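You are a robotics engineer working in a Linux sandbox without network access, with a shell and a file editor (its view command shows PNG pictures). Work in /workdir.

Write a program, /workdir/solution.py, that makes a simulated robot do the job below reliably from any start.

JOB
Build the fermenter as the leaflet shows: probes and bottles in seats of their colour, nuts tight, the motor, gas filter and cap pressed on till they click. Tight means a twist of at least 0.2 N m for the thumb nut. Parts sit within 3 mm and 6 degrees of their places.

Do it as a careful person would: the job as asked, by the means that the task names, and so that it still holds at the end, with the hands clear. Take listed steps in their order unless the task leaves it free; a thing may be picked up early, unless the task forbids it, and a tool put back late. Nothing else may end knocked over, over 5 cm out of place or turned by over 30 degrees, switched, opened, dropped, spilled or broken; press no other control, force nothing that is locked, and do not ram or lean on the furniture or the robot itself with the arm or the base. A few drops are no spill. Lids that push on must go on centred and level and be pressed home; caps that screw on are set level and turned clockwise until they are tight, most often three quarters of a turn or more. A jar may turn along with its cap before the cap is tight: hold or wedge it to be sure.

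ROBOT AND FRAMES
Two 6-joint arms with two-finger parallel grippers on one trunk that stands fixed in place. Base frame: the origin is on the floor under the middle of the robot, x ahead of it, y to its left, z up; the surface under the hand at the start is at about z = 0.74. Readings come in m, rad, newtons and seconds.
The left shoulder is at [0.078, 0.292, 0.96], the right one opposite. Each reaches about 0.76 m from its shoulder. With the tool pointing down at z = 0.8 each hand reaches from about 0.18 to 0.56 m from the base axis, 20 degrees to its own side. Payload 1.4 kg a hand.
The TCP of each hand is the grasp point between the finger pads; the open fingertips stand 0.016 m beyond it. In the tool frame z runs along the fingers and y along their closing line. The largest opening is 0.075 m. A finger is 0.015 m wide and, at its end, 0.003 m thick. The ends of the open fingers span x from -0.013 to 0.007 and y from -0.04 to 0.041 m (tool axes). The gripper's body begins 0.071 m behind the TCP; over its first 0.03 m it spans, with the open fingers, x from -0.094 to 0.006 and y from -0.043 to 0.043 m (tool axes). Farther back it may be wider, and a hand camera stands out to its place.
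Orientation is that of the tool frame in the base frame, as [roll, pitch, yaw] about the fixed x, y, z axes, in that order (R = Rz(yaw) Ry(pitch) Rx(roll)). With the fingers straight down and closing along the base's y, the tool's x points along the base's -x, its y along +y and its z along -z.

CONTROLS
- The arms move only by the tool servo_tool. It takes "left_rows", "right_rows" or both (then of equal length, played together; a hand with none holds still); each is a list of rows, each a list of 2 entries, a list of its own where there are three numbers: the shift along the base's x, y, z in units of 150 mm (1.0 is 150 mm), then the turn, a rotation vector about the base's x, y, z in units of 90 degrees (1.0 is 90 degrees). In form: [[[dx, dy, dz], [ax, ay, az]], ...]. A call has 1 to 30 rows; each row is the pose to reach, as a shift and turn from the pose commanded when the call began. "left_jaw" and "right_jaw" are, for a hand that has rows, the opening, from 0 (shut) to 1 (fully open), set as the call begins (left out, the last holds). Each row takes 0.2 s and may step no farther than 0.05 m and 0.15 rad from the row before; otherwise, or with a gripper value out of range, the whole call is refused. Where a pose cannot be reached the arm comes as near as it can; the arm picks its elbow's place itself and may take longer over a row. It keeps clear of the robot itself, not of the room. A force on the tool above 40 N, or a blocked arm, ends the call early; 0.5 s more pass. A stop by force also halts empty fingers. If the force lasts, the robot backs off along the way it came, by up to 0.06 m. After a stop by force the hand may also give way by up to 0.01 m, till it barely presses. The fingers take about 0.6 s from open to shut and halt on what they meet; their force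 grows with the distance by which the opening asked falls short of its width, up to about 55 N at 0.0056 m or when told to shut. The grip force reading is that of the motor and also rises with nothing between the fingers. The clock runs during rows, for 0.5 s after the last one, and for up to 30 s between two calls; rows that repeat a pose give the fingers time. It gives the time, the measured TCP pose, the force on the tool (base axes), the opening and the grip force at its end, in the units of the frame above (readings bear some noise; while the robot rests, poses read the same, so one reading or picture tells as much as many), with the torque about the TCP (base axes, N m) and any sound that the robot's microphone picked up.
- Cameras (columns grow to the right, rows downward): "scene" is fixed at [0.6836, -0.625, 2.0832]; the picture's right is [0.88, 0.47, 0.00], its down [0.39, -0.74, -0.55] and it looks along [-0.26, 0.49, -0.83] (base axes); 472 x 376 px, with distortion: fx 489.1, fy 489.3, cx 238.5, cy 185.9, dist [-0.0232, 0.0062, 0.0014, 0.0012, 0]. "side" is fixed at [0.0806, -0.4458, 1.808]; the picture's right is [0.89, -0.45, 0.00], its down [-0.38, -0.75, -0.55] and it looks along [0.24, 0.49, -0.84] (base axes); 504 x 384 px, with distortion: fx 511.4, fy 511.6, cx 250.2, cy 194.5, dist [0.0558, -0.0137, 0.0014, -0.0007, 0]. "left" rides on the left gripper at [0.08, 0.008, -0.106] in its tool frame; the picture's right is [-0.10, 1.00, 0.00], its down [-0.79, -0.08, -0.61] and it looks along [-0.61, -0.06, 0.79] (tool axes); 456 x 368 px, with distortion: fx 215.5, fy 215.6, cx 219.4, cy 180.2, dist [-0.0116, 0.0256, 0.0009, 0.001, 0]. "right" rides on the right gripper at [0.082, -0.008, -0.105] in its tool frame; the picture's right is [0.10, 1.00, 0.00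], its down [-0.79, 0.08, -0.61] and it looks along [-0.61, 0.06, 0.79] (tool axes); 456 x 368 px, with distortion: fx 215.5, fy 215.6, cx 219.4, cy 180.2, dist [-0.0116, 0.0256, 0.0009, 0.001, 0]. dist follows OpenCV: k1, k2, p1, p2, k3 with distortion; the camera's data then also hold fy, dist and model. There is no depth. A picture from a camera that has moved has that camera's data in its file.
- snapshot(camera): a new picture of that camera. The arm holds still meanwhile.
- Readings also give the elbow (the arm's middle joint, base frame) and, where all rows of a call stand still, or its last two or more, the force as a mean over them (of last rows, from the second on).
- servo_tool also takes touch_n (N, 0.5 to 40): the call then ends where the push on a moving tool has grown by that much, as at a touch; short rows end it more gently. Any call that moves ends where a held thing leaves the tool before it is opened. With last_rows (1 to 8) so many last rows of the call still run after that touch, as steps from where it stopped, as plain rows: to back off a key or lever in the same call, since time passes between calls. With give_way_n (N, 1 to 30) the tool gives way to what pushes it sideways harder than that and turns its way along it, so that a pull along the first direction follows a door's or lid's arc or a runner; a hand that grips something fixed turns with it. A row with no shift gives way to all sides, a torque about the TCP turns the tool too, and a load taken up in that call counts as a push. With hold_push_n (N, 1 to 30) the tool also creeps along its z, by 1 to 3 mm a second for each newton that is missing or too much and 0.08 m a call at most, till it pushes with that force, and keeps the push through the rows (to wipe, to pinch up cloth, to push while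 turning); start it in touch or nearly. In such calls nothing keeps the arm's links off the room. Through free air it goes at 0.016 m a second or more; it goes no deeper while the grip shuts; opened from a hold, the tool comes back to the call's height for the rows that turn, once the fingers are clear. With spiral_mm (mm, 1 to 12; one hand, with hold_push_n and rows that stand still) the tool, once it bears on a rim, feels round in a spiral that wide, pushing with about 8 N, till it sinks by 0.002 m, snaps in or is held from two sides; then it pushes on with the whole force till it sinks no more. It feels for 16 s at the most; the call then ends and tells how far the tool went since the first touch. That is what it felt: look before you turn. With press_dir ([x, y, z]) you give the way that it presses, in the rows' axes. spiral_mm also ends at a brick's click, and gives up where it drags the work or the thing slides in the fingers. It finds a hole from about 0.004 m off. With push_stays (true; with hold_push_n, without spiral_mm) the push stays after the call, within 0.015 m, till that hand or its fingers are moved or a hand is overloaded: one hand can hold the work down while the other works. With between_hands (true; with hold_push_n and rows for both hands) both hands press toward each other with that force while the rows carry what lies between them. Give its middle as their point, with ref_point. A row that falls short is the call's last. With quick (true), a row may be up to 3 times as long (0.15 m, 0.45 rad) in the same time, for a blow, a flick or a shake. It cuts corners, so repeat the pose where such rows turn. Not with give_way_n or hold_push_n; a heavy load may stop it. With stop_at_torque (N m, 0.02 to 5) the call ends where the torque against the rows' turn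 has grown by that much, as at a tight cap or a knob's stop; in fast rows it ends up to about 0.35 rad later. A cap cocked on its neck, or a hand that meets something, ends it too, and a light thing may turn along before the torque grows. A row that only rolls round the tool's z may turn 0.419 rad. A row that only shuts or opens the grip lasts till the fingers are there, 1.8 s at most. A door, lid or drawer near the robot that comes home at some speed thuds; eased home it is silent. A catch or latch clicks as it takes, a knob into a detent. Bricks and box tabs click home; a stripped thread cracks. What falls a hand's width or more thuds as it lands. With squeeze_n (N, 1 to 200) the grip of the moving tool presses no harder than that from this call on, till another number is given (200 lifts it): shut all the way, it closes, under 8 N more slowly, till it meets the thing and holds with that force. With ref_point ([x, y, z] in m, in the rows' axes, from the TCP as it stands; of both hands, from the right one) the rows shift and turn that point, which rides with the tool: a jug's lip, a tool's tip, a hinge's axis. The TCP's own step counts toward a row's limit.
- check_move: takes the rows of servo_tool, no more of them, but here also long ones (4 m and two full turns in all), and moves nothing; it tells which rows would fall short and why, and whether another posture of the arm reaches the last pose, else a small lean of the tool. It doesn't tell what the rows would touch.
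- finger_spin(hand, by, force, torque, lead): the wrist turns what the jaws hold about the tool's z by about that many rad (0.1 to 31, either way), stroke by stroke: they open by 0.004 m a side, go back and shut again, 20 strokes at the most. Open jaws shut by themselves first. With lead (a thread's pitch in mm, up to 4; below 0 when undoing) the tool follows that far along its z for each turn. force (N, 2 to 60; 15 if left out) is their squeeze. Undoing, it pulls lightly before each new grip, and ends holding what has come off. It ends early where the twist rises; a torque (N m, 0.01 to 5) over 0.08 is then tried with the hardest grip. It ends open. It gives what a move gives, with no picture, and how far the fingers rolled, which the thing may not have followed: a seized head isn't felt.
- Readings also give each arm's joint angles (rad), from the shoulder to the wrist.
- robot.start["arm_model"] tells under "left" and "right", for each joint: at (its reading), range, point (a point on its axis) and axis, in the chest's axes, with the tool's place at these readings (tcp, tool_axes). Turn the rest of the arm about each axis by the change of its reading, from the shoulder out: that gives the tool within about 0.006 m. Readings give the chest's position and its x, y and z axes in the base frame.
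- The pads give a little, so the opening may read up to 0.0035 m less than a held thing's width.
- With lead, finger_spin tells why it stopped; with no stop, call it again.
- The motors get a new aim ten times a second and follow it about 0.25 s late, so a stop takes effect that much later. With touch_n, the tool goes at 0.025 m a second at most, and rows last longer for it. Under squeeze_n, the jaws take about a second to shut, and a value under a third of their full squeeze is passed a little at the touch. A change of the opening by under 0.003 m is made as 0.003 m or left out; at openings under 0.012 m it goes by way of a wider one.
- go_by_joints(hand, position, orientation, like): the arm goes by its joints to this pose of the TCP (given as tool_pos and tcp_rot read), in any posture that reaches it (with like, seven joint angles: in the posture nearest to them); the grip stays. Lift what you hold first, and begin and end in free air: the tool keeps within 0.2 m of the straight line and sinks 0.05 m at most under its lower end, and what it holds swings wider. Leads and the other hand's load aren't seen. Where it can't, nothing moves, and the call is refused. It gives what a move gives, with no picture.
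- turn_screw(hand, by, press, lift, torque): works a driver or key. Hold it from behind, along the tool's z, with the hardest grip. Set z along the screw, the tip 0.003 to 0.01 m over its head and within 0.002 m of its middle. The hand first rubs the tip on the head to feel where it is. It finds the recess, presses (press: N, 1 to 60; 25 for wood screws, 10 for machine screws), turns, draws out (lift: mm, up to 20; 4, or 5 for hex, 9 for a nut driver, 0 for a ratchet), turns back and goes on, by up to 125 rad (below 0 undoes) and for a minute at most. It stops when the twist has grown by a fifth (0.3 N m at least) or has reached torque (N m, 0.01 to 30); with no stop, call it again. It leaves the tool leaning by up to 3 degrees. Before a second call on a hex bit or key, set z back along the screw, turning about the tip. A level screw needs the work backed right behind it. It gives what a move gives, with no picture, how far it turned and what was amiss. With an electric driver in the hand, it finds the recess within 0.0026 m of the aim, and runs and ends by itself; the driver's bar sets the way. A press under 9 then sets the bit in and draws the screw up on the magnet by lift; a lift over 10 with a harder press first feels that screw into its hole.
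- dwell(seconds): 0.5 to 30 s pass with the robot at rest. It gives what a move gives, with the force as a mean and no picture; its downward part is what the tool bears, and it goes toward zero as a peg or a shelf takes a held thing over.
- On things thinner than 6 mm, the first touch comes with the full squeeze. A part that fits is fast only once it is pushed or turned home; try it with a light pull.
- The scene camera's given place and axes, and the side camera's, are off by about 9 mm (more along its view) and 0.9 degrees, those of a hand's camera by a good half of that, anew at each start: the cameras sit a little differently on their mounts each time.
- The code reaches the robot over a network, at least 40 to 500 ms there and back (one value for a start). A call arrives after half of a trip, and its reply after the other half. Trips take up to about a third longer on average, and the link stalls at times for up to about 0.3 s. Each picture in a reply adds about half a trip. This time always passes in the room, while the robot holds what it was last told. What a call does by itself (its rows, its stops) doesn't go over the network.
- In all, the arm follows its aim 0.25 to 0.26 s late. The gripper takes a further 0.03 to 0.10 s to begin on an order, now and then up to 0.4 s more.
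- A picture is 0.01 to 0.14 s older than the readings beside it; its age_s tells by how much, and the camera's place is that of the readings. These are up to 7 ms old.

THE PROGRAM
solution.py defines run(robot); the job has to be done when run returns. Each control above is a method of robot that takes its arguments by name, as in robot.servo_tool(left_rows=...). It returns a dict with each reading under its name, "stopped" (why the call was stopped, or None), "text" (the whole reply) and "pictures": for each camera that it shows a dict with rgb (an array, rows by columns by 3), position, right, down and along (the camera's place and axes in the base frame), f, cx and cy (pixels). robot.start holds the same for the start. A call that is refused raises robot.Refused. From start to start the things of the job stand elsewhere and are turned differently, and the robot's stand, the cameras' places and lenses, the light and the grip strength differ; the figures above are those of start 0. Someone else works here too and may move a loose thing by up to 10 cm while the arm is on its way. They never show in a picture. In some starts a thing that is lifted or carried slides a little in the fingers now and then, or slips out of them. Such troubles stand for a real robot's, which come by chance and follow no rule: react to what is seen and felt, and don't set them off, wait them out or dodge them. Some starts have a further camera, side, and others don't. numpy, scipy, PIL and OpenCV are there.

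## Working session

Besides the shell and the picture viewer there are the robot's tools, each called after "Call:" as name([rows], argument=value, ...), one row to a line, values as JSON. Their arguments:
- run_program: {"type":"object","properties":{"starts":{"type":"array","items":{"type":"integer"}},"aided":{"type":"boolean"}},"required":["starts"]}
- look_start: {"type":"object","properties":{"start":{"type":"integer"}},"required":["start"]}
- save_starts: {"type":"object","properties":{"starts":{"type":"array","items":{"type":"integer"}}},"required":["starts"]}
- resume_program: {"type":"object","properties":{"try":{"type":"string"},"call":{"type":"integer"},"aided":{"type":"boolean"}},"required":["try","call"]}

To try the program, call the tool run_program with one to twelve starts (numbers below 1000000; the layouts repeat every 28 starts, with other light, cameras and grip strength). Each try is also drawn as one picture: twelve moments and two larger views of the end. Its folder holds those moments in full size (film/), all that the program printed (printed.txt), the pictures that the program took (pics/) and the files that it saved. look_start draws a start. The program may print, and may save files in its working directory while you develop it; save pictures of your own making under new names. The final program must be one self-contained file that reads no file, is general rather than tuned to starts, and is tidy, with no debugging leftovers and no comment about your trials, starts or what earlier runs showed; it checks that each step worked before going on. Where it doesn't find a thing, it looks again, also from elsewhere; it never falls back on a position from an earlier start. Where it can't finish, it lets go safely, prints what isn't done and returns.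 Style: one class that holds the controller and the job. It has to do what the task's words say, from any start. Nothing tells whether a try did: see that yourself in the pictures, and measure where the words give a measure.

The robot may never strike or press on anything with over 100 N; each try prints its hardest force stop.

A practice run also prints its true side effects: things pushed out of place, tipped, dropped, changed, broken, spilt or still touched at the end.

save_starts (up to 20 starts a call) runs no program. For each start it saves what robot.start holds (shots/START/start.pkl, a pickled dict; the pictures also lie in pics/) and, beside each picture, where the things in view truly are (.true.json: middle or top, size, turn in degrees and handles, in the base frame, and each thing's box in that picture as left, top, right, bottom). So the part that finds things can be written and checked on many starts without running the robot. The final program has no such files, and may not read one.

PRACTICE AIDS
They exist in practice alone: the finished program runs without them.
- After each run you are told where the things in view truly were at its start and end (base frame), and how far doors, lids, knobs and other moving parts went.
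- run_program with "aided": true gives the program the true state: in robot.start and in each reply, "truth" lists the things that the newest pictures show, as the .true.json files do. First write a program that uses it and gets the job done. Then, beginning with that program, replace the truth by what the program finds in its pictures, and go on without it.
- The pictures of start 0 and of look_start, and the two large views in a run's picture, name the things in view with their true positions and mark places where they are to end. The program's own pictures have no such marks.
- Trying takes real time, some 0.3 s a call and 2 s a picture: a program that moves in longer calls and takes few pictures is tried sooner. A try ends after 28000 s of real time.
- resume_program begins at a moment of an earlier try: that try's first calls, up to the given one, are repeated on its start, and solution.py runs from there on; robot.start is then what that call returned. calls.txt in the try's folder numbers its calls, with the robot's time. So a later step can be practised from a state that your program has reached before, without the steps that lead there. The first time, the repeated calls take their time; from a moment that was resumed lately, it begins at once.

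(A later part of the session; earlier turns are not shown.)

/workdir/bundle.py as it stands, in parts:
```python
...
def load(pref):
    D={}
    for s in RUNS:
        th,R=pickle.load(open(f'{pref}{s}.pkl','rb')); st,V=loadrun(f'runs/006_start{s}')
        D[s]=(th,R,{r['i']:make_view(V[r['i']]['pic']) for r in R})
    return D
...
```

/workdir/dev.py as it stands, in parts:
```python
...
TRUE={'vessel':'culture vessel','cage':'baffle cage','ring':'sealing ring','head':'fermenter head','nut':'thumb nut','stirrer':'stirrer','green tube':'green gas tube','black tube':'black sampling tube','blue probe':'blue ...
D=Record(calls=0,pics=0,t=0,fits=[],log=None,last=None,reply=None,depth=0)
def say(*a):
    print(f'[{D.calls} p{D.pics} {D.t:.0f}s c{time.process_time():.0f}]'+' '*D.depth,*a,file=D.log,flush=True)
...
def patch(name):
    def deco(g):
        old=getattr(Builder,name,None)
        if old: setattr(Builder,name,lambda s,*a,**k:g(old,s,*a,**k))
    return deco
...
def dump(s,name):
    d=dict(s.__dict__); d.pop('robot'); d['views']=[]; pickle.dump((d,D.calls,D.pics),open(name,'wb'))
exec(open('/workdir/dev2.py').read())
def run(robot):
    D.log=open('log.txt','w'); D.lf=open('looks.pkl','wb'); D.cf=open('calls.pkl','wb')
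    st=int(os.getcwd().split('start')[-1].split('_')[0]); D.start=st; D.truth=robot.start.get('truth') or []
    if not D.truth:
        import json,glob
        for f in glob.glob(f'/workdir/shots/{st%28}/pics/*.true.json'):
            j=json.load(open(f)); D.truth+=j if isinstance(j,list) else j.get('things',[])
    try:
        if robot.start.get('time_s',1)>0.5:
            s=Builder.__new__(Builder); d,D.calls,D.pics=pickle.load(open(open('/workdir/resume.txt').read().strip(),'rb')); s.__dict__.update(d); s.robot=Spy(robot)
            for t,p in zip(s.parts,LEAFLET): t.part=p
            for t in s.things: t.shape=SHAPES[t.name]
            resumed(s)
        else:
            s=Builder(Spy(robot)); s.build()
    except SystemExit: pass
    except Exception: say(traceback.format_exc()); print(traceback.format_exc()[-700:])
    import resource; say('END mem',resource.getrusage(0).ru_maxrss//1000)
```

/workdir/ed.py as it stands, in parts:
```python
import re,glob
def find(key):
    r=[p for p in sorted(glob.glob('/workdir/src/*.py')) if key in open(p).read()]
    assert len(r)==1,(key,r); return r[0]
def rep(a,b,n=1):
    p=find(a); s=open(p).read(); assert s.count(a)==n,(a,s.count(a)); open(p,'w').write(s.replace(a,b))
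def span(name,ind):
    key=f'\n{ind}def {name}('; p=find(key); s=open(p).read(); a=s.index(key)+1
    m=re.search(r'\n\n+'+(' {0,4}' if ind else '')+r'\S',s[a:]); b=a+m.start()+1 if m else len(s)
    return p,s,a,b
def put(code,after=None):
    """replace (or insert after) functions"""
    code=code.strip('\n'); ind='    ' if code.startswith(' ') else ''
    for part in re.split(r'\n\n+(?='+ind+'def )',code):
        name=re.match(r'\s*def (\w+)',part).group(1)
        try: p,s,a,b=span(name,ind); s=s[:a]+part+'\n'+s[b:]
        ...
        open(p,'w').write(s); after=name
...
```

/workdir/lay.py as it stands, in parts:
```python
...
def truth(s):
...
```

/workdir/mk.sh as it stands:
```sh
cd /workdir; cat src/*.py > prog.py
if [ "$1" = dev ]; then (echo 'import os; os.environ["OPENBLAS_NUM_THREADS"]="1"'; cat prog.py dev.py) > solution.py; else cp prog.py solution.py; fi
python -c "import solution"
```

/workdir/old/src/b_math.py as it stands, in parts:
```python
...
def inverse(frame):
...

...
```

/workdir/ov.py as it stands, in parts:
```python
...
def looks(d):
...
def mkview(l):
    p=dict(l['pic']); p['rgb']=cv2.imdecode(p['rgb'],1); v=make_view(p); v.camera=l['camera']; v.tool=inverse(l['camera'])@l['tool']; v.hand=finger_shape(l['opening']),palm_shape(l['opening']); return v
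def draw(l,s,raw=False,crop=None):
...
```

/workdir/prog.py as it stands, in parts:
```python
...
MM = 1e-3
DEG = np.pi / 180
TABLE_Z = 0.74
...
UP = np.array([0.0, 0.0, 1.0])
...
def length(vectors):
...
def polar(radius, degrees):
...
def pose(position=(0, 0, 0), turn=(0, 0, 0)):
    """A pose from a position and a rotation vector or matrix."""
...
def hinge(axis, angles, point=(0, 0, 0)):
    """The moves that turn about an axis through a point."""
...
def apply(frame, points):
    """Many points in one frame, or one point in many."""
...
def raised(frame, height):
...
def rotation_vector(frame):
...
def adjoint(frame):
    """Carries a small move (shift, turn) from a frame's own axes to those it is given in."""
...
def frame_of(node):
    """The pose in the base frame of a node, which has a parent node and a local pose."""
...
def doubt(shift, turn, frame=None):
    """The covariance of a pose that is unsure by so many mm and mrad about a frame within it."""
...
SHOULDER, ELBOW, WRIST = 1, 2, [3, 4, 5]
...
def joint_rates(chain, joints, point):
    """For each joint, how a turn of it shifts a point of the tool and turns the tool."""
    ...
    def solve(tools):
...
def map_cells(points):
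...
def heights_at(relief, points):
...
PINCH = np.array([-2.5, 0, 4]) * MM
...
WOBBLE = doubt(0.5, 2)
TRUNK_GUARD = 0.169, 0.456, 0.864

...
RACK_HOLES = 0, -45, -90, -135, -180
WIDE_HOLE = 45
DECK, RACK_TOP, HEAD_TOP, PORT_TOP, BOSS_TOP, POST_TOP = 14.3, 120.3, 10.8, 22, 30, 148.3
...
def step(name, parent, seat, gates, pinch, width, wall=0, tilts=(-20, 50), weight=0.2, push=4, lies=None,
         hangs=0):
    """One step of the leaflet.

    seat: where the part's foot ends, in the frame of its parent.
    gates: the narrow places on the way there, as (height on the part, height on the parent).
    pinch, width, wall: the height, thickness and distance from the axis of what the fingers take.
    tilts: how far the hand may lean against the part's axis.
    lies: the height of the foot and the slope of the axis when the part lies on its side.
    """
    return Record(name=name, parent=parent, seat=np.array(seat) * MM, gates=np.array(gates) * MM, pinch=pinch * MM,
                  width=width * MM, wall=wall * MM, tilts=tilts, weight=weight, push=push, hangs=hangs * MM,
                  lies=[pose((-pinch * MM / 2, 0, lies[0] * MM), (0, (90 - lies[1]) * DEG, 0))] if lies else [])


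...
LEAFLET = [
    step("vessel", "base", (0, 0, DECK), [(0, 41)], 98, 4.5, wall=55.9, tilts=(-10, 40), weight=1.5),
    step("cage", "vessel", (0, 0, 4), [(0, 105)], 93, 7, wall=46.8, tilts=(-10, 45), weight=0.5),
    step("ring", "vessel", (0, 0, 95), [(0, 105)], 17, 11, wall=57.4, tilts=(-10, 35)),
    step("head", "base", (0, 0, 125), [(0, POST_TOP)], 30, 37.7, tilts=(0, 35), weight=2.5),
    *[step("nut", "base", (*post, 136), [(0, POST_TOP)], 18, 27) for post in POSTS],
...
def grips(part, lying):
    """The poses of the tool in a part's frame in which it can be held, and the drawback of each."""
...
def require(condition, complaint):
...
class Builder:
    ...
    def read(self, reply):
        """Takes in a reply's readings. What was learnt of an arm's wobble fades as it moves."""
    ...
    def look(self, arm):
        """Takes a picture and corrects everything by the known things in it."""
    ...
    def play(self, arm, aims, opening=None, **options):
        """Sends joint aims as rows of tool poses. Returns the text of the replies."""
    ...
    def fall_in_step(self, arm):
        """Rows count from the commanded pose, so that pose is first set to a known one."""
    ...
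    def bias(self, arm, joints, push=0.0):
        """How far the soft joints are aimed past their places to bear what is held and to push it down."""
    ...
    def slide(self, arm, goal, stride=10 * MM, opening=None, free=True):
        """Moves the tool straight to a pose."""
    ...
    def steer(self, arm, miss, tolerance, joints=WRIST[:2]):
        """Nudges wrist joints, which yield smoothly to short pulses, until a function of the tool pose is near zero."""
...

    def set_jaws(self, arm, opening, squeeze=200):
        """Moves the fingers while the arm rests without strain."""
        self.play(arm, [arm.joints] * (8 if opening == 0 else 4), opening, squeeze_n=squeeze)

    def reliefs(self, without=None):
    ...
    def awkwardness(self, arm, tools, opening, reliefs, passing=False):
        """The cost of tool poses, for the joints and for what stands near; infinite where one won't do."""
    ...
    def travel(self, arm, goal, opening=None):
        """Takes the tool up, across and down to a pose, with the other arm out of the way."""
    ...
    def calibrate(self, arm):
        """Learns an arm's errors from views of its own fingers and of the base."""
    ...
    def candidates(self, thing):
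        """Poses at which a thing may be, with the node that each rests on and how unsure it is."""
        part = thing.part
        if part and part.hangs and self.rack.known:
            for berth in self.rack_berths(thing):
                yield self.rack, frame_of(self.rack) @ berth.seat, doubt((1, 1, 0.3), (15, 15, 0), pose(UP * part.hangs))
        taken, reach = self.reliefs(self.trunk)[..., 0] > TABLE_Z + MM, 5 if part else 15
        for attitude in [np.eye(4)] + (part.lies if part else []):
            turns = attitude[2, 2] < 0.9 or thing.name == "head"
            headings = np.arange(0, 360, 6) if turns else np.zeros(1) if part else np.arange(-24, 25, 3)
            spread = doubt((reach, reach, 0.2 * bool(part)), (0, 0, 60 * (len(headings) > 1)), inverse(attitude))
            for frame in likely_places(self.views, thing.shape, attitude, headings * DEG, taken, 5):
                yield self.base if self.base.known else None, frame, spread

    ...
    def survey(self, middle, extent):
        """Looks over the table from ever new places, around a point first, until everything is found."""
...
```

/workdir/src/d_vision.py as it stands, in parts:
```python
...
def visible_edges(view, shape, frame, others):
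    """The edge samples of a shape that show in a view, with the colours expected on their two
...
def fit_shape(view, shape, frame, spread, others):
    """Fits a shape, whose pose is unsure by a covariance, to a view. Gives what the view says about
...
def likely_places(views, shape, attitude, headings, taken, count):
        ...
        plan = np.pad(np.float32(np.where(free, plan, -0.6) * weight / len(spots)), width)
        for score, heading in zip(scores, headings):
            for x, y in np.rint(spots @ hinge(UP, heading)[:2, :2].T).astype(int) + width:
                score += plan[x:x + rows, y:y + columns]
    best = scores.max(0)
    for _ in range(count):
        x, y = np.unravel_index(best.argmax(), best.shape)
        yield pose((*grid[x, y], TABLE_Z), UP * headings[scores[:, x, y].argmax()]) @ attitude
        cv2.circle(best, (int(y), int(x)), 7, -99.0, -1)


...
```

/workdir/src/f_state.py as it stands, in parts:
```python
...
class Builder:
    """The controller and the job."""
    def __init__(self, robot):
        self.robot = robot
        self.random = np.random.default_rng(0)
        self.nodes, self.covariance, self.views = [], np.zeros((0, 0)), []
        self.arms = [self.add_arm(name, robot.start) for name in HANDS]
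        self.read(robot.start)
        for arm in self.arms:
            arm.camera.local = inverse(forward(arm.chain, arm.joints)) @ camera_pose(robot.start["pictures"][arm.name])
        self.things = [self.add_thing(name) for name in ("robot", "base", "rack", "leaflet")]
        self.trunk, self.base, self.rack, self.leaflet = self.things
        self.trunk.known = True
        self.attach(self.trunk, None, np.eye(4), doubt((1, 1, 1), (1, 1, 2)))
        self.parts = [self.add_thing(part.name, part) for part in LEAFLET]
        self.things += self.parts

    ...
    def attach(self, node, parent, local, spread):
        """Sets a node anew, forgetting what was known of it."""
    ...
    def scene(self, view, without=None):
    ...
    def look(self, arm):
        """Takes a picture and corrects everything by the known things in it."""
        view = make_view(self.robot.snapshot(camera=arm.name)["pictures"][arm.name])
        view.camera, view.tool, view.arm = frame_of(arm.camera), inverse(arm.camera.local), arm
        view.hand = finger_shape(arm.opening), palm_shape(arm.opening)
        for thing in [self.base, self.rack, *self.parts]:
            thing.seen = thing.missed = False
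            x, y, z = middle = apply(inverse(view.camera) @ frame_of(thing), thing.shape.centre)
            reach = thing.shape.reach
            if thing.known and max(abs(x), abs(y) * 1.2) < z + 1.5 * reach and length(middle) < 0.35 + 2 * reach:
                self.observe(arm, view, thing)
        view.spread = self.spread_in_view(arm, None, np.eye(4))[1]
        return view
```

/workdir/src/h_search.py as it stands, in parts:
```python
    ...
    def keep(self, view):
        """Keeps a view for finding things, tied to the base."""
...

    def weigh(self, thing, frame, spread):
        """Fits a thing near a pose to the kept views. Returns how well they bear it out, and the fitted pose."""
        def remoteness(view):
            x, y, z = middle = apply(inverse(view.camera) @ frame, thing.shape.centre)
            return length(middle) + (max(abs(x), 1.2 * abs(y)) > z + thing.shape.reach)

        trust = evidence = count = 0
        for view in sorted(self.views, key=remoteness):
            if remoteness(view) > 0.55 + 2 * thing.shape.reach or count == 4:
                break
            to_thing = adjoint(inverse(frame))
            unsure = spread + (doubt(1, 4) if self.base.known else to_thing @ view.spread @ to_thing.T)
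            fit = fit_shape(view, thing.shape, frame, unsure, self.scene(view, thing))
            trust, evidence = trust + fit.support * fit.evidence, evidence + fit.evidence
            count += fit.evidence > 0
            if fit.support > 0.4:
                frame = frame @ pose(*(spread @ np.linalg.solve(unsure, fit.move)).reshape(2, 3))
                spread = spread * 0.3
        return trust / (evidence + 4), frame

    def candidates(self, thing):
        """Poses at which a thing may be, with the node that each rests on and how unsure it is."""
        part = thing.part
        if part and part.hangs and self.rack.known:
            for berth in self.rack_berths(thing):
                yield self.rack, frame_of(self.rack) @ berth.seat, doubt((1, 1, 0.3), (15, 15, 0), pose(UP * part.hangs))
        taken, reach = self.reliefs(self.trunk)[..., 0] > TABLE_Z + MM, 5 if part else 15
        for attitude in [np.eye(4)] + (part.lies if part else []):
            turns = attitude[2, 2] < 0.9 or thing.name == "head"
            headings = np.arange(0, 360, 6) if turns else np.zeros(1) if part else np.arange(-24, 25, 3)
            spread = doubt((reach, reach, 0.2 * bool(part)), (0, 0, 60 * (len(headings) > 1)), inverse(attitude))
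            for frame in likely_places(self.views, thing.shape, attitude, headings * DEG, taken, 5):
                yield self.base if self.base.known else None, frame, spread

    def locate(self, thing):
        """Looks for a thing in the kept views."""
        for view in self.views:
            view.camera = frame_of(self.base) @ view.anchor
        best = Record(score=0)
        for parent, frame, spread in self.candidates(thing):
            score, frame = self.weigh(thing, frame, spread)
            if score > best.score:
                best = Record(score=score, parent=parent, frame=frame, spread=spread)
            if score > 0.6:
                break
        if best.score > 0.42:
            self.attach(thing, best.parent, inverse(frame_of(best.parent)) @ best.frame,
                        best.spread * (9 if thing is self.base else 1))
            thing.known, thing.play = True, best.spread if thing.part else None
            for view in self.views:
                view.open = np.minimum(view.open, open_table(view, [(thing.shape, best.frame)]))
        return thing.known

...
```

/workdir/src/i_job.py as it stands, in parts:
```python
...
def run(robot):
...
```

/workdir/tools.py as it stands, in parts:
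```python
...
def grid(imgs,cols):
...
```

View /workdir/v/a.png

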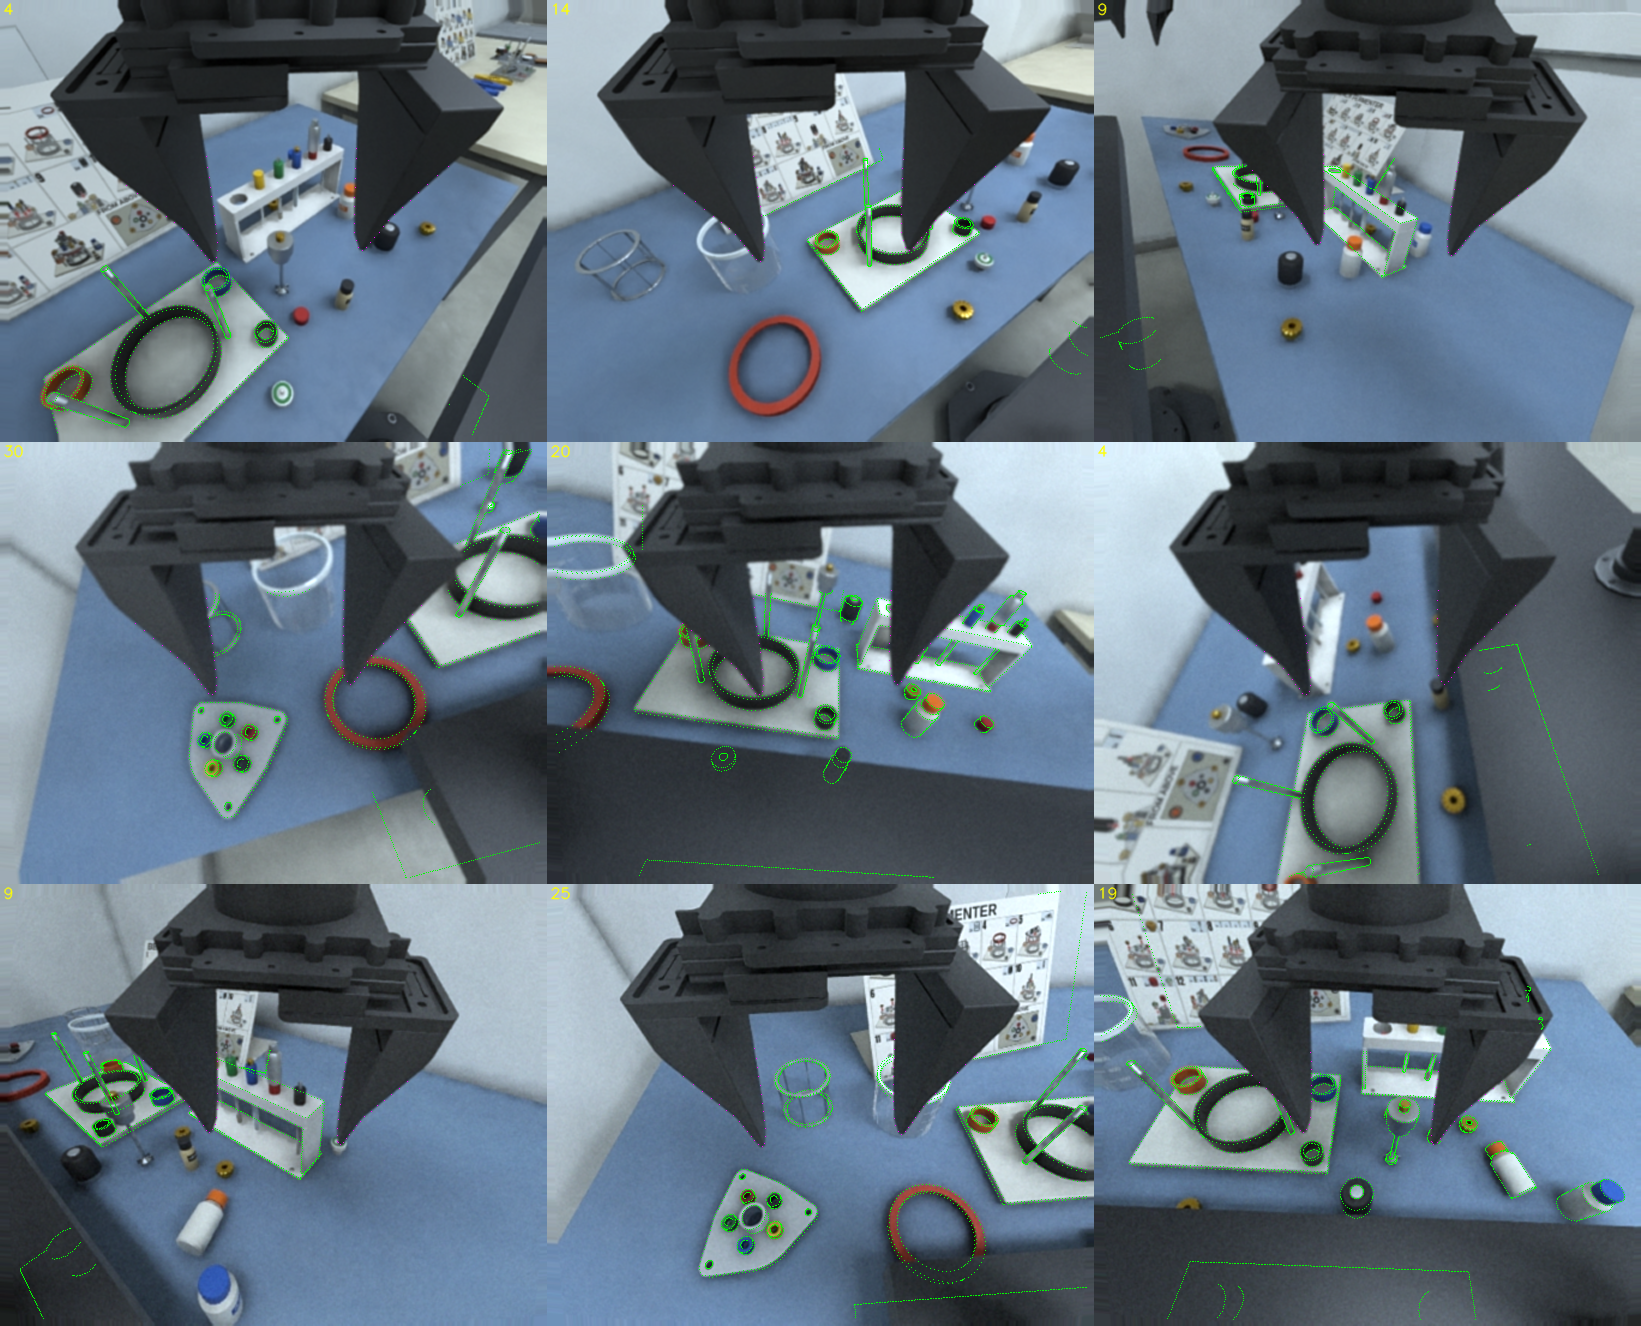

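```bash
cd /workdir; python - <<'E'
from ed import *
rep("self.attach(self.trunk, None, np.eye(4), doubt","self.attach(self.trunk, None, pose(UP * TABLE_Z), doubt")
rep("cv2.circle(best, (int(y), int(x)), 7, -99.0, -1)","cv2.circle(best, (int(y), int(x)), 5 + width // 16, -99.0, -1)")
put('''
    def weigh(self, thing, frame, spread):
        """Fits a thing near a pose to the kept views. Returns how well they bear it out, and the fitted pose."""
        trust = evidence = count = 0
        for view in sorted(self.views, key=lambda view: remoteness(view, thing.shape, frame)):
            if remoteness(view, thing.shape, frame) > 0.5 or count == (4 if thing.part else 8):
                break
            to_thing = adjoint(inverse(frame))
            unsure = spread + (doubt(1.2, 4) if self.base.known else to_thing @ view.spread @ to_thing.T)
            fit = fit_shape(view, thing.shape, frame, unsure, self.scene(view, thing))
            trust, evidence = trust + fit.support * fit.evidence, evidence + fit.evidence
            count += fit.evidence > 0
            if fit.support > 0.4:
                gain = spread @ inverse(np.eye(6) + fit.information @ unsure)
                frame = frame @ pose(*(gain @ fit.pull).reshape(2, 3))
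                spread = spread - 0.8 * gain @ fit.information @ spread
            if count == 2 and trust < 0.1 * evidence:
                break
        return trust / (evidence + 4), frame
''')
put('''
def remoteness(view, shape, frame):
    """How far off a shape is, with allowance for its size; infinite outside the picture."""
    x, y, z = middle = apply(inverse(view.camera) @ frame, shape.centre)
    return length(middle) - 2 * shape.reach if max(abs(x), 1.2 * abs(y)) < z + 1.5 * shape.reach else np.inf
''','make_view')
rep('''            x, y, z = middle = apply(inverse(view.camera) @ frame_of(thing), thing.shape.centre)
            reach = thing.shape.reach
            if thing.known and max(abs(x), abs(y) * 1.2) < z + 1.5 * reach and length(middle) < 0.35 + 2 * reach:
''','''            if thing.known and remoteness(view, thing.shape, frame_of(thing)) < 0.35:
''')
rep("taken, reach = self.reliefs(self.trunk)[..., 0] > TABLE_Z + MM, 5 if part else 15","taken, reach = self.reliefs(self.trunk)[..., 0] > TABLE_Z + MM, (5, 5, 0.2) if part else (15, 25, 0)")
rep("doubt((reach, reach, 0.2 * bool(part)), ","doubt(reach, ")
rep("            if score > 0.6:\n","            if score > 0.6 and thing is not self.leaflet:\n")
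rep("best.spread * (9 if thing is self.base else 1))","best.spread * (4 if thing is self.base else 1))")
E
cat > off.py <<'E'
from ov import *
from lay import truth
import time
np.set_printoptions(precision=1,suppress=True,linewidth=200)
def builder(run,upto,lo=0):
    L=looks(run); st=int(run.split('start')[-1])%28
    b=Builder(Record(start=pickle.load(open(f'shots/{st}/start.pkl','rb'))))
    last=L[max(L)]; b.base.local=last['things'][1][1]; b.base.known=True; b.trunk.local=last['things'][0][1].copy(); b.trunk.local[2,3]=TABLE_Z
    for n,l in L.items():
        if lo<n<=upto and l['things'][1][2]:
            v=mkview(l); v.camera=b.base.local@inverse(l['things'][1][1])@v.camera; v.n=n; b.keep(v)
    return b,L
def show(b,L,v,s,**k):
    l=dict(L[v.n]); l['tool']=v.camera@v.tool; l['camera']=v.camera; l['things']=[(t.name,frame_of(t),t.known) for t in b.things]; return draw(l,s,**k)
E
cat > t.py <<'E'
from off import *
ims=[]
for s in (7,8,11,15,18,27):
  for upto in (8,14):
    b,L=builder(f'013_start{s}',upto); w=b.weigh; out=[]
    def ww(*a):
        r=w(*a); out.append(f'{r[0]:.2f}@{(r[1]-b.base.local)[:2,3]*1e3}'); return r
    b.locate(b.rack); b.weigh=ww; t=time.time(); b.locate(b.leaflet); print(s,upto,*out,round(time.time()-t,1))
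  vs=sorted(b.views,key=lambda v:-visible_edges(v,b.leaflet.shape,frame_of(b.leaflet),b.scene(v,b.leaflet)).weight.sum())
  ims+=[show(b,L,v,.85) for v in vs[:2]]
cv2.imwrite('v/a.png',grid(ims,4))
E
python t.py
```

```text
7 8 0.65@[239.8  -4.2] 0.9
7 14 0.10@[-222.1  355.5] 0.35@[-266.2  410.2] 0.11@[-224.6  282.8] 0.07@[-235.2  256.9] 0.27@[-219.   336.2] 3.1
8 8 0.79@[234.5  68.7] 0.9
8 14 0.80@[234.3  68.6] 1.3
11 8 0.12@[-275.9  151.8] 0.11@[-269.9   64.8] 0.16@[-269.9  112.8] 0.14@[-263.9   91.8] 0.11@[-272.9   13.8] 2.7
11 14 0.15@[-223.4 -379.2] 0.15@[-223.6 -354.5] 0.15@[-223.6 -331.2] 0.09@[-251.9 -313.2] 0.08@[-242.9 -400.2] 2.6
15 8 0.96@[246.   86.2] 0.7
15 14 0.03@[-71.5 590.9] 0.04@[-44.5 596.9] 0.05@[-77.5 563.9] 0.96@[246.6  85.4] 2.7
18 8 0.49@[231.7  26.3] 0.45@[232.8 -21. ] 0.43@[231.3 -38. ] 0.46@[231.5  17.3] 0.51@[232.8  71.9] 1.6
18 14 0.85@[232.3 123.8] 1.3
27 8 0.81@[243.3 -90.4] 0.7
27 14 0.77@[242.4 -89.2] 1.1
```

View /workdir/v/a.png

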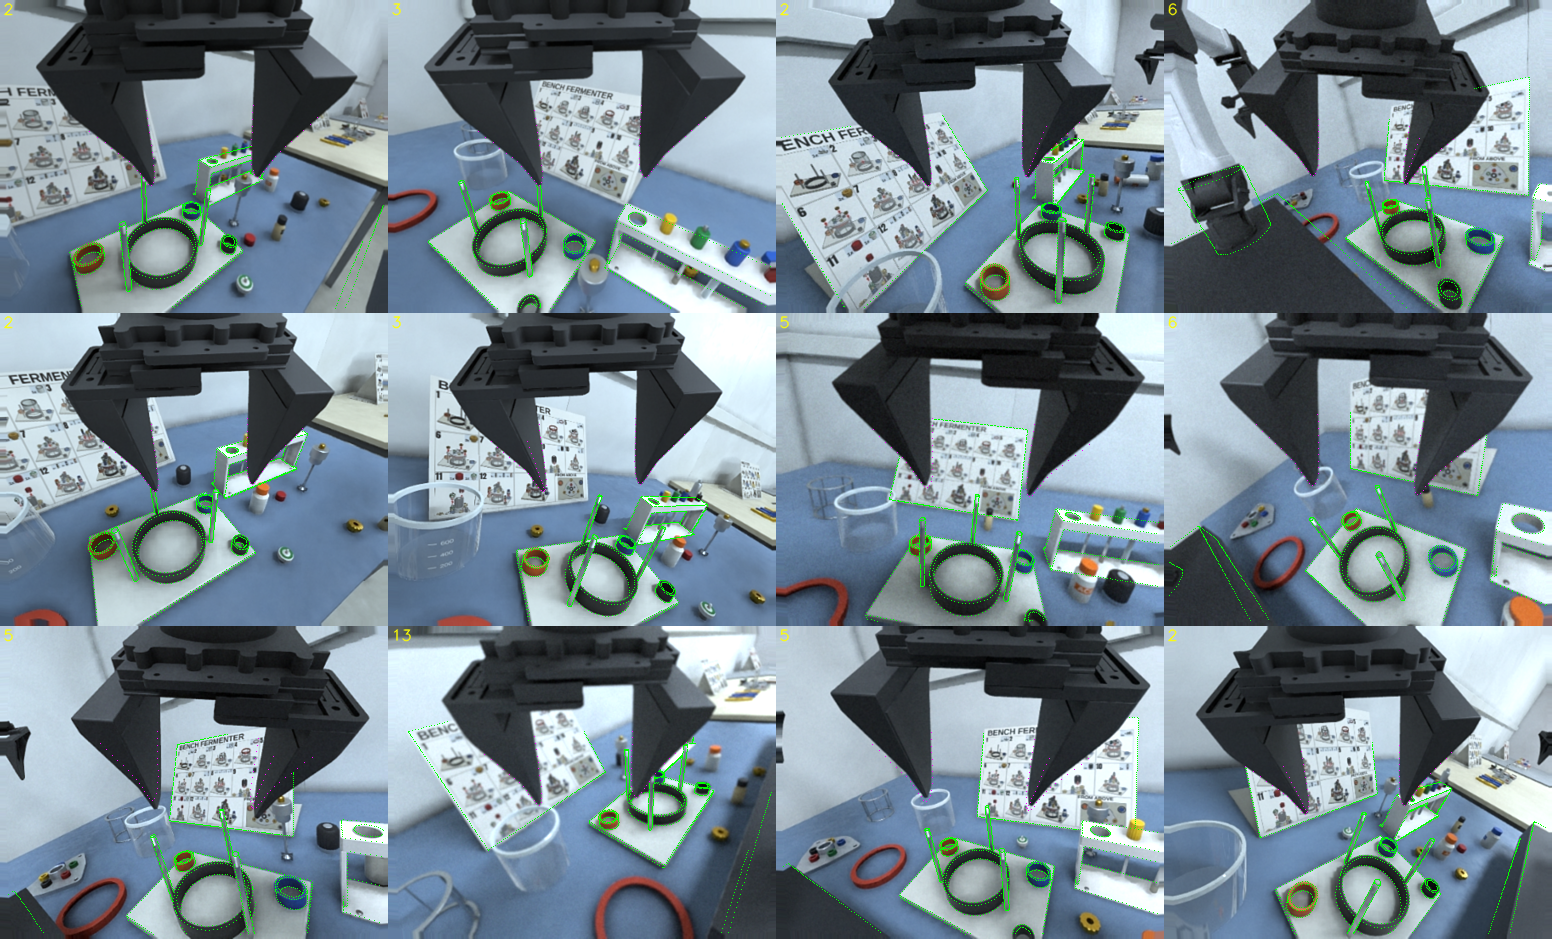

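```bash
cd /workdir; python - <<'E'
from ed import *
rep('''        for attitude in [np.eye(4)] + (part.lies''','''        if thing is self.leaflet:
            taken[:map_cells(apply(frame_of(self.base), self.base.shape.high))[0]] = True
        for attitude in [np.eye(4)] + (part.lies''')
rep("         hangs=0):","         hangs=0, spare=18, clear=0, drop=0):")
rep("hangs=hangs * MM,","hangs=hangs * MM,\n                  spare=spare * MM, clear=clear * MM, drop=drop * MM,")
rep("tilts=(-10, 40), weight=1.5)","tilts=(-10, 40), weight=1.5, clear=POST_TOP)")
rep("tilts=(-10, 45), weight=0.5)","tilts=(-10, 55), weight=0.5, drop=9)")
rep("tilts=(0, 35), weight=2.5)","tilts=(0, 35), weight=2.5, spare=4.5)")
E
cat > src/i_job.py <<'E'

    # ------------------------------------------------------------ planning

    def named(self, name):
        return next(thing for thing in self.things if thing.name == name)

    def home_berth(self, thing):
        part = thing.part
        return make_berth(self.named(part.parent), part.seat, part.gates, part.clear, home=True)

    def rack_berths(self, thing):
        taken = [other.local[1, 3] for other in self.parts if other.known and other.parent is self.rack]
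        holes = [hole * MM for hole in ([WIDE_HOLE] if thing.name == "stirrer" else RACK_HOLES)]
        gates = [(height, RACK_TOP * MM) for height, _ in thing.part.gates]
        return [make_berth(self.rack, (0, hole, RACK_TOP * MM - thing.part.hangs), gates)
                for hole in holes if all(abs(hole - y) > 20 * MM for y in taken)]

    def table_berths(self, thing, reliefs):
        """Free places on the table: some between the arms and some near the thing."""
        seats = self.random.uniform((-0.16, -0.55, 0), (0.2, 0.55, 0), (1500, 3))
        spots, radius = apply(frame_of(self.base), seats), thing.shape.high[0]
        rim = np.array([(*polar(radius * share, angle), 0) for share in (0.5, 1) for angle in range(0, 360, 30)])
        free = heights_at(reliefs[..., -1], spots[:, None] + rim).max(1) < TABLE_Z + MM
        free &= seats[:, 0] - radius > -0.18
        shared = np.max([length(spots - arm.chain.points[0]) for arm in self.arms], 0)
        berths = []
        for distance, count in ((shared, 10), (length(spots - frame_of(thing)[:3, 3]), 5)):
            for _ in range(count):
                if free.any():
                    seat = seats[np.where(free, distance, np.inf).argmin()]
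                    free &= length(seats - seat) > 0.04
                    berths.append(make_berth(self.base, seat))
        return berths

    def handling_costs(self, arm, frame, holds, spins, rise, opening, reliefs):
        """The cost of holding a part at a pose and above it, for each hold and each spin about its axis."""
        tools = (frame @ hinge(UP, spins) @ holds[:, None]).reshape(-1, 4, 4)
        costs = np.zeros(len(tools))
        for lift in (rise, 0, rise / 2):
            left = np.isfinite(costs)
            if left.any():
                costs[left] = np.maximum(costs[left], self.awkwardness(arm, raised(tools[left], lift), opening, reliefs))
        return costs.reshape(len(holds), -1)

    def berthing_costs(self, arm, thing, berth, holds, reliefs):
        spins = SPINS[:1] if berth.home and thing.name == "head" else SPINS
        opening = thing.part.width + min(thing.part.spare, RELEASE)
        return self.handling_costs(arm, frame_of(berth), holds, spins, berth.rise, opening, reliefs)

    def rise_from_rest(self, thing):
        """How far a thing has to be lifted to come clear of where it rests."""
        frame = frame_of(thing)
        if thing.parent is self.rack:
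            return thing.part.hangs + 12 * MM
        home = self.home_berth(thing)
        if length((frame - frame_of(home))[:2, 3]) < 10 * MM:
            return home.rise
        return 40 * MM

    def plan(self, thing):
        """The arm, the hold, its spin and the berth for a thing's next move: home, or where it can be taken anew."""
        part, frame, reliefs = thing.part, frame_of(thing), self.reliefs(thing)
        spins, opening = SPINS[:1] if thing.name == "head" else SPINS, part.width + part.spare
        holds, drawbacks = grips(part, frame[2, 2] < 0.7)
        takes = [drawbacks[:, None] + self.handling_costs(arm, frame, holds, spins, self.rise_from_rest(thing), opening,
                                                          reliefs) for arm in self.arms]

        def best_move(berth):
            costs = np.array(takes)
            for arm, cost in zip(self.arms, costs):
                usable = np.isfinite(cost).any(1)
                if usable.any():
                    cost[usable] += self.berthing_costs(arm, thing, berth, holds[usable], reliefs).min(1)[:, None]
            side, hold, spin = np.unravel_index(costs.argmin(), costs.shape)
            return Record(cost=costs.min(), arm=self.arms[side], hold=holds[hold], spin=spins[spin], berth=berth)

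        home = self.home_berth(thing)
        best = best_move(home)
        if best.cost > DETOUR_COST + 3:
            anew, drawbacks = grips(part, False)
            onward = [drawbacks + self.berthing_costs(arm, thing, home, anew, reliefs).min(1) for arm in self.arms]
            for berth in self.rack_berths(thing) if part.hangs else self.table_berths(thing, reliefs):
                if best.cost < np.min(takes) + np.min(onward) + DETOUR_COST:
                    break
                move = best_move(berth)
                move.cost += DETOUR_COST + min(
                    (self.handling_costs(arm, frame_of(berth), anew, spins, berth.rise, opening, reliefs).min(1) + cost).min()
                    for arm, cost in zip(self.arms, onward))
                best = min(best, move, key=lambda move: move.cost)
        require(np.isfinite(best.cost), "no arm can take it")
        return best

    # ------------------------------------------------------------ taking and putting

    def take(self, arm, thing, hold, spin):
        part, rise = thing.part, self.rise_from_rest(thing)

        def goal(lift=0.0):
            return raised(frame_of(thing) @ hinge(UP, spin) @ hold, lift)

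        def miss(tool):
            return apply(tool - goal(), PINCH)[:2]

        over = apply(frame_of(thing), thing.shape.skin)[:, 2].max() - apply(goal(), PINCH)[2] + 14 * MM
        self.travel(arm, goal(over + 25 * MM), part.width + part.spare)
        self.look(arm)
        require(thing.seen, "it is not where it was")
        if part.spare < 10 * MM:
            self.slide(arm, goal(over + 3 * MM))
            self.look(arm)
            self.steer(arm, miss, 0.5 * MM)
        self.slide(arm, goal(), 7 * MM)
        self.steer(arm, miss, 0.8 * MM)
        self.set_jaws(arm, 0, part.squeeze)
        require(-4.5 * MM < arm.opening - part.width < 3 * MM and arm.opening > 0.7 * MM, "the fingers missed it")
        slip = pose(-PINCH) @ inverse(frame_of(arm.tool)) @ goal() @ pose(PINCH)
        local = pose(PINCH + slip[:3, 3] * (1, 0, 1), rotation_vector(slip) * (0, 1, 0)) @ pose(-PINCH) @ inverse(hold)
        pinch = inverse(local) @ pose(PINCH)
        self.attach(thing, arm.tool, local, doubt(0.7, 25, pinch))
        arm.held, thing.play = thing, doubt((3, 0.5, 3), (30, 90, 30), pinch)
        self.slide(arm, raised(frame_of(arm.tool), rise), 15 * MM, free=False)

    def check_hold(self, arm):
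        require(arm.opening > max(arm.held.part.width - 5 * MM, 0.7 * MM), "it slipped out of the fingers")
        self.look(arm)

    def put(self, arm, berth):
        thing, part = arm.held, arm.held.part
        self.check_hold(arm)
        costs = self.berthing_costs(arm, thing, berth, inverse(thing.local)[None], self.reliefs())[0]
        require(np.isfinite(costs.min()), "it can't be put there as it is held")
        berth.spin = SPINS[costs.argmin()]
        self.travel(arm, self.tool_over(berth, thing, berth.rise))
        self.check_hold(arm)
        for height, entry in berth.gates:
            self.enter(arm, berth, height, entry)
        drop = part.drop * berth.home
        self.slide(arm, self.tool_over(berth, thing, drop), 8 * MM, free=False)
        if not drop:
            self.press(arm, part.push if berth.home else 2)
            require(self.place_in(berth, thing)[2] < 2.5 * MM, "it did not go all the way down")
        self.let_go(arm, berth.parent)

    def tool_over(self, berth, thing, lift):
        return frame_of(berth) @ pose(UP * lift, UP * berth.spin) @ inverse(thing.local)

    def place_in(self, berth, thing):
        return (inverse(frame_of(berth)) @ frame_of(thing))[:3, 3]

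    def enter(self, arm, berth, height, entry):
        """Gets the held part through a narrow place. The wrist aims it, then the shoulder alone dips it, since
        the other joints stick exactly where they are. If it lands on the rim, places around are tried."""
        thing = arm.held
        keyed = berth.home and thing.name == "head"

        def miss(tool):
            place = inverse(frame_of(berth)) @ tool @ thing.local
            landing = apply(place, UP * height) - sweep * (place[2, 3] - entry) / sweep[2]
            return np.r_[landing[:2] - aside, [0.08 * rotation_vector(place)[2]] * keyed]

        for count, aside in enumerate(TRIALS):
            self.slide(arm, self.tool_over(berth, thing, entry + 5 * MM))
            if self.place_in(berth, thing)[2] < entry + 1.5 * MM:
                self.slide(arm, self.tool_over(berth, thing, entry + 8 * MM))
            sweep = joint_rates(arm.chain, arm.joints, apply(thing.local, UP * height))[SHOULDER, :3]
            if count % 3 < 2 - (count > 2):
                self.steer(arm, miss, 0.6 * MM, WRIST[:2 + keyed])
                self.check_hold(arm)
            self.steer(arm, miss, 0.2 * MM, WRIST[:2 + keyed])
            self.dip(arm, (entry - 7 * MM - self.place_in(berth, thing)[2]) / sweep[2])
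            if self.place_in(berth, thing)[2] < entry - 2.5 * MM:
                return
        raise RuntimeError("it would not go in")

    def dip(self, arm, angle):
        aims = np.tile(arm.joints + self.bias(arm, arm.joints), (6, 1))
        aims[:, SHOULDER] += arm.lag[0, SHOULDER] + angle * np.array([0.3, 0.6, 0.8, 1, 1, 1])
        self.play(arm, aims)

    def press(self, arm, force):
        """Pushes the held part straight down, harder and harder up to a force. Returns whether it clicked."""
        for push in np.linspace(0, force, int(force / 9) + 2)[1:]:
            rates = joint_rates(arm.chain, arm.joints, PINCH)
            ways = np.clip(np.linalg.solve(rates.T, (0, 0, -1, 0, 0, 0)), -1, 1)
            aim = arm.joints + self.bias(arm, arm.joints, push) + ways * np.where(ways > 0, *arm.lag)
            clicked = "click" in self.play(arm, [*np.linspace(arm.aim, aim, 4)[1:], aim])
            if clicked:
                break
        self.play(arm, np.linspace(arm.aim, arm.joints, 3)[1:])
        return clicked

    def let_go(self, arm, parent):
        thing, part = arm.held, arm.held.part
        local = inverse(frame_of(parent)) @ frame_of(thing)
        self.set_jaws(arm, part.width + min(part.spare, RELEASE))
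        if part.drop:
            local = raised(local, -part.drop)
        arm.held, thing.play = None, doubt(3, (30, 30, 30 * (thing.name == "head")), pose(UP * part.pinch))
        self.attach(thing, parent, local, thing.play / 4)
        self.slide(arm, raised(frame_of(arm.tool), thing.shape.height - part.pinch + 35 * MM), free=False)
        self.look(arm)

    # ------------------------------------------------------------ the job

    def fit(self, thing):
        while not thing.done:
            move = self.plan(thing)
            self.take(move.arm, thing, move.hold, move.spin)
            self.put(move.arm, move.berth)
            thing.done = move.berth.home

    def prepare(self):
        for arm in self.arms:
            self.fall_in_step(arm)
            tool = frame_of(arm.tool)
            if tool[2, 3] < 0.98:
                self.slide(arm, raised(tool, 0.99 - tool[2, 3]), 25 * MM)
        for arm in self.arms:
            self.calibrate(arm)
        self.locate(self.rack)
        self.locate(self.leaflet)
        self.survey(frame_of(self.base)[:3, 3], (0.33, 0.62))

    def assemble(self):
        for thing in self.parts:
            self.fit(thing)

    def build(self):
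        self.prepare()
        self.assemble()


def run(robot):
    Builder(robot).build()
E
python - <<'E'
from ed import *
put('''
def make_berth(parent, seat, gates=(), clear=0.0, home=False):
    """A place to put a part, with its gates as (height on the part, lift at which it is met)."""
    gates = [(height, level - height - seat[2]) for height, level in gates]
    rise = max(clear - seat[2], 15 * MM, *(entry for _, entry in gates)) + 14 * MM
    return Record(parent=parent, local=pose(seat), gates=gates, rise=rise, home=home, spin=0.0)
''','grips')
rep("spare=18, clear=0, drop=0):","spare=18, clear=0, drop=0, squeeze=40):")
rep("drop=drop * MM,","drop=drop * MM, squeeze=squeeze,")
rep("TRUNK_GUARD =","""RELEASE = 7 * MM
DETOUR_COST = 7
SPINS = np.arange(0, 360, 15) * DEG
TRIALS = np.array([(0, 0)] * 2 + [polar(0.45 * np.sqrt(k), 137.5 * k) for k in range(1, 16)]) * MM
TRUNK_GUARD =""")
E
cat > dev2.py <<'E'
def tr(s,thing):
    T=[t for t in (D.last.get('truth') or []) if t['name']==TRUE.get(thing.name)]
    if not T: return ''
    c=apply(frame_of(thing),(0,0,thing.shape.height/2)); t=min(T,key=lambda t:length(c-t['centre']))
    return f"TRUE {(np.array(t['handles'][0] if thing.name=='head' and 0 else t['centre'])-D.B)*1e3} z {np.array(t['foot_top_z'])*1e3-740} tilt {t['tilt']} yaw {t['yaw']} est {apply(inverse(frame_of(s.base)),c)*1e3}"
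def att(T): z=T[:3,2]; return f'{T[:3,3]*1e3} tilt {np.arccos(-z[2])/DEG:.0f} hd {np.arctan2(-T[0,1],T[1,1])/DEG:.0f}'
def six(T): return f'{T[:3,3]*1e3}{rotation_vector(T)*1e3}'
def arm_state(a): return f'op {a.opening*1e3:.1f} F {np.array(a.force)} M {a.moment}'
@patch('survey')
def _(old,s,*a):
    r=old(s,*a)
    for a in s.arms: say(a.name,'off',a.offsets*1e3,'stand',(apply(a.stand.local,a.chain.points[0])-a.chain.points[0])*1e3,rotation_vector(a.stand.local)*1e3,'flange',six(a.flange.local),'lag',a.lag.ravel()*1e3)
    say('base',six(frame_of(s.base)),'rack',s.rack.local[:3,3]*1e3,'leaflet',six(s.leaflet.local)); return r
@patch('fit')
def _(old,s,thing):
    if thing.done: return
    i=s.parts.index(thing); dump(s,f'state{i}.pkl'); say('==== STEP',i,thing.name)
    if i>=STOP: raise SystemExit
    return old(s,thing)
@patch('plan')
def _(old,s,thing,*a):
    m=old(s,thing,*a); say('plan',m.arm.name,f'cost {m.cost:.1f}',att(frame_of(thing)@hinge(UP,m.spin)@m.hold),'home' if m.berth.home else frame_of(m.berth)[:3,3]*1e3); return m
@patch('slide')
def _(old,s,arm,goal,*a,**k):
    r=old(s,arm,goal,*a,**k); say(' slide err',(frame_of(arm.tool)-goal)[:3,3]*1e3,arm_state(arm)); return r
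@patch('cross')
def _(old,s,arm,goal,*a,**k):
    r=old(s,arm,goal,*a,**k); say(' cross',arm.name[0],att(goal),'err',(frame_of(arm.tool)-goal)[:3,3]*1e3); return r
@patch('steer')
def _(old,s,arm,miss,*a,**k):
    m=miss(frame_of(arm.tool)); c=D.calls; r=old(s,arm,miss,*a,**k); say(' steer',m*1e3,'->',miss(frame_of(arm.tool))*1e3,D.calls-c); return r
@patch('set_jaws')
def _(old,s,arm,*a,**k):
    r=old(s,arm,*a,**k); say(' jaws',a[:1],arm_state(arm),D.reply[arm.name+'_finger_force']); return r
@patch('put')
def _(old,s,arm,berth,*a): D.berth=berth; return old(s,arm,berth,*a)
def inb(s,t): P=inverse(frame_of(D.berth))@frame_of(t); return f'in berth {P[:3,3]*1e3} axis {P[:2,2]*1e3}'
@patch('dip')
def _(old,s,arm,*a):
    q=arm.joints; r=old(s,arm,*a); say(' dip',inb(s,arm.held),'gates',np.array([e for _,e in D.berth.gates])*1e3,'dq',(arm.joints-q)*1e3,arm_state(arm)); return r
@patch('press')
def _(old,s,arm,*a):
    r=old(s,arm,*a); say(' press',a,r,inb(s,arm.held) if arm.held else '',arm_state(arm)); return r
@patch('check_hold')
def _(old,s,arm,*a):
    t=arm.held; l=t.local; r=old(s,arm,*a); say(' hold moved',six(pose(-PINCH)@t.local@inverse(l)@pose(PINCH)),tr(s,t)); return r
@patch('let_go')
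def _(old,s,arm,*a):
    t=arm.held; r=old(s,arm,*a); say(' LET GO',t.name,t.seen,inb(s,t),tr(s,t)); return r
def resumed(s): s.assemble()
exec(open('/workdir/cfg.py').read())
E
echo "STOP=4" > cfg.py
python - <<'E'
s=open('/workdir/dev.py').read()
a=s.index("    st=int("); b=s.index("    try:\n        if robot.start.get")
s=s[:a]+'''    st=int(os.getcwd().split('start')[-1].split('_')[0]); D.start=st; sys.path.append('/workdir'); from lay import truth; D.truth=truth(st%28)
    D.B=np.array([t for t in D.truth if 'yellow' in t['name']][0]['centre'])+(-.10025,.24835,-.09)
'''+s[b:]
s=s.replace("exec(open('/workdir/dev2.py').read())\n","#DEV2\n")
open('/workdir/dev.py','w').write(s)
E
sed -i '$d' dev2.py; sed -i 's/cat prog.py dev.py)/cat prog.py dev.py dev2.py cfg.py)/' mk.sh; ./mk.sh dev
```

```text
(no output)
```

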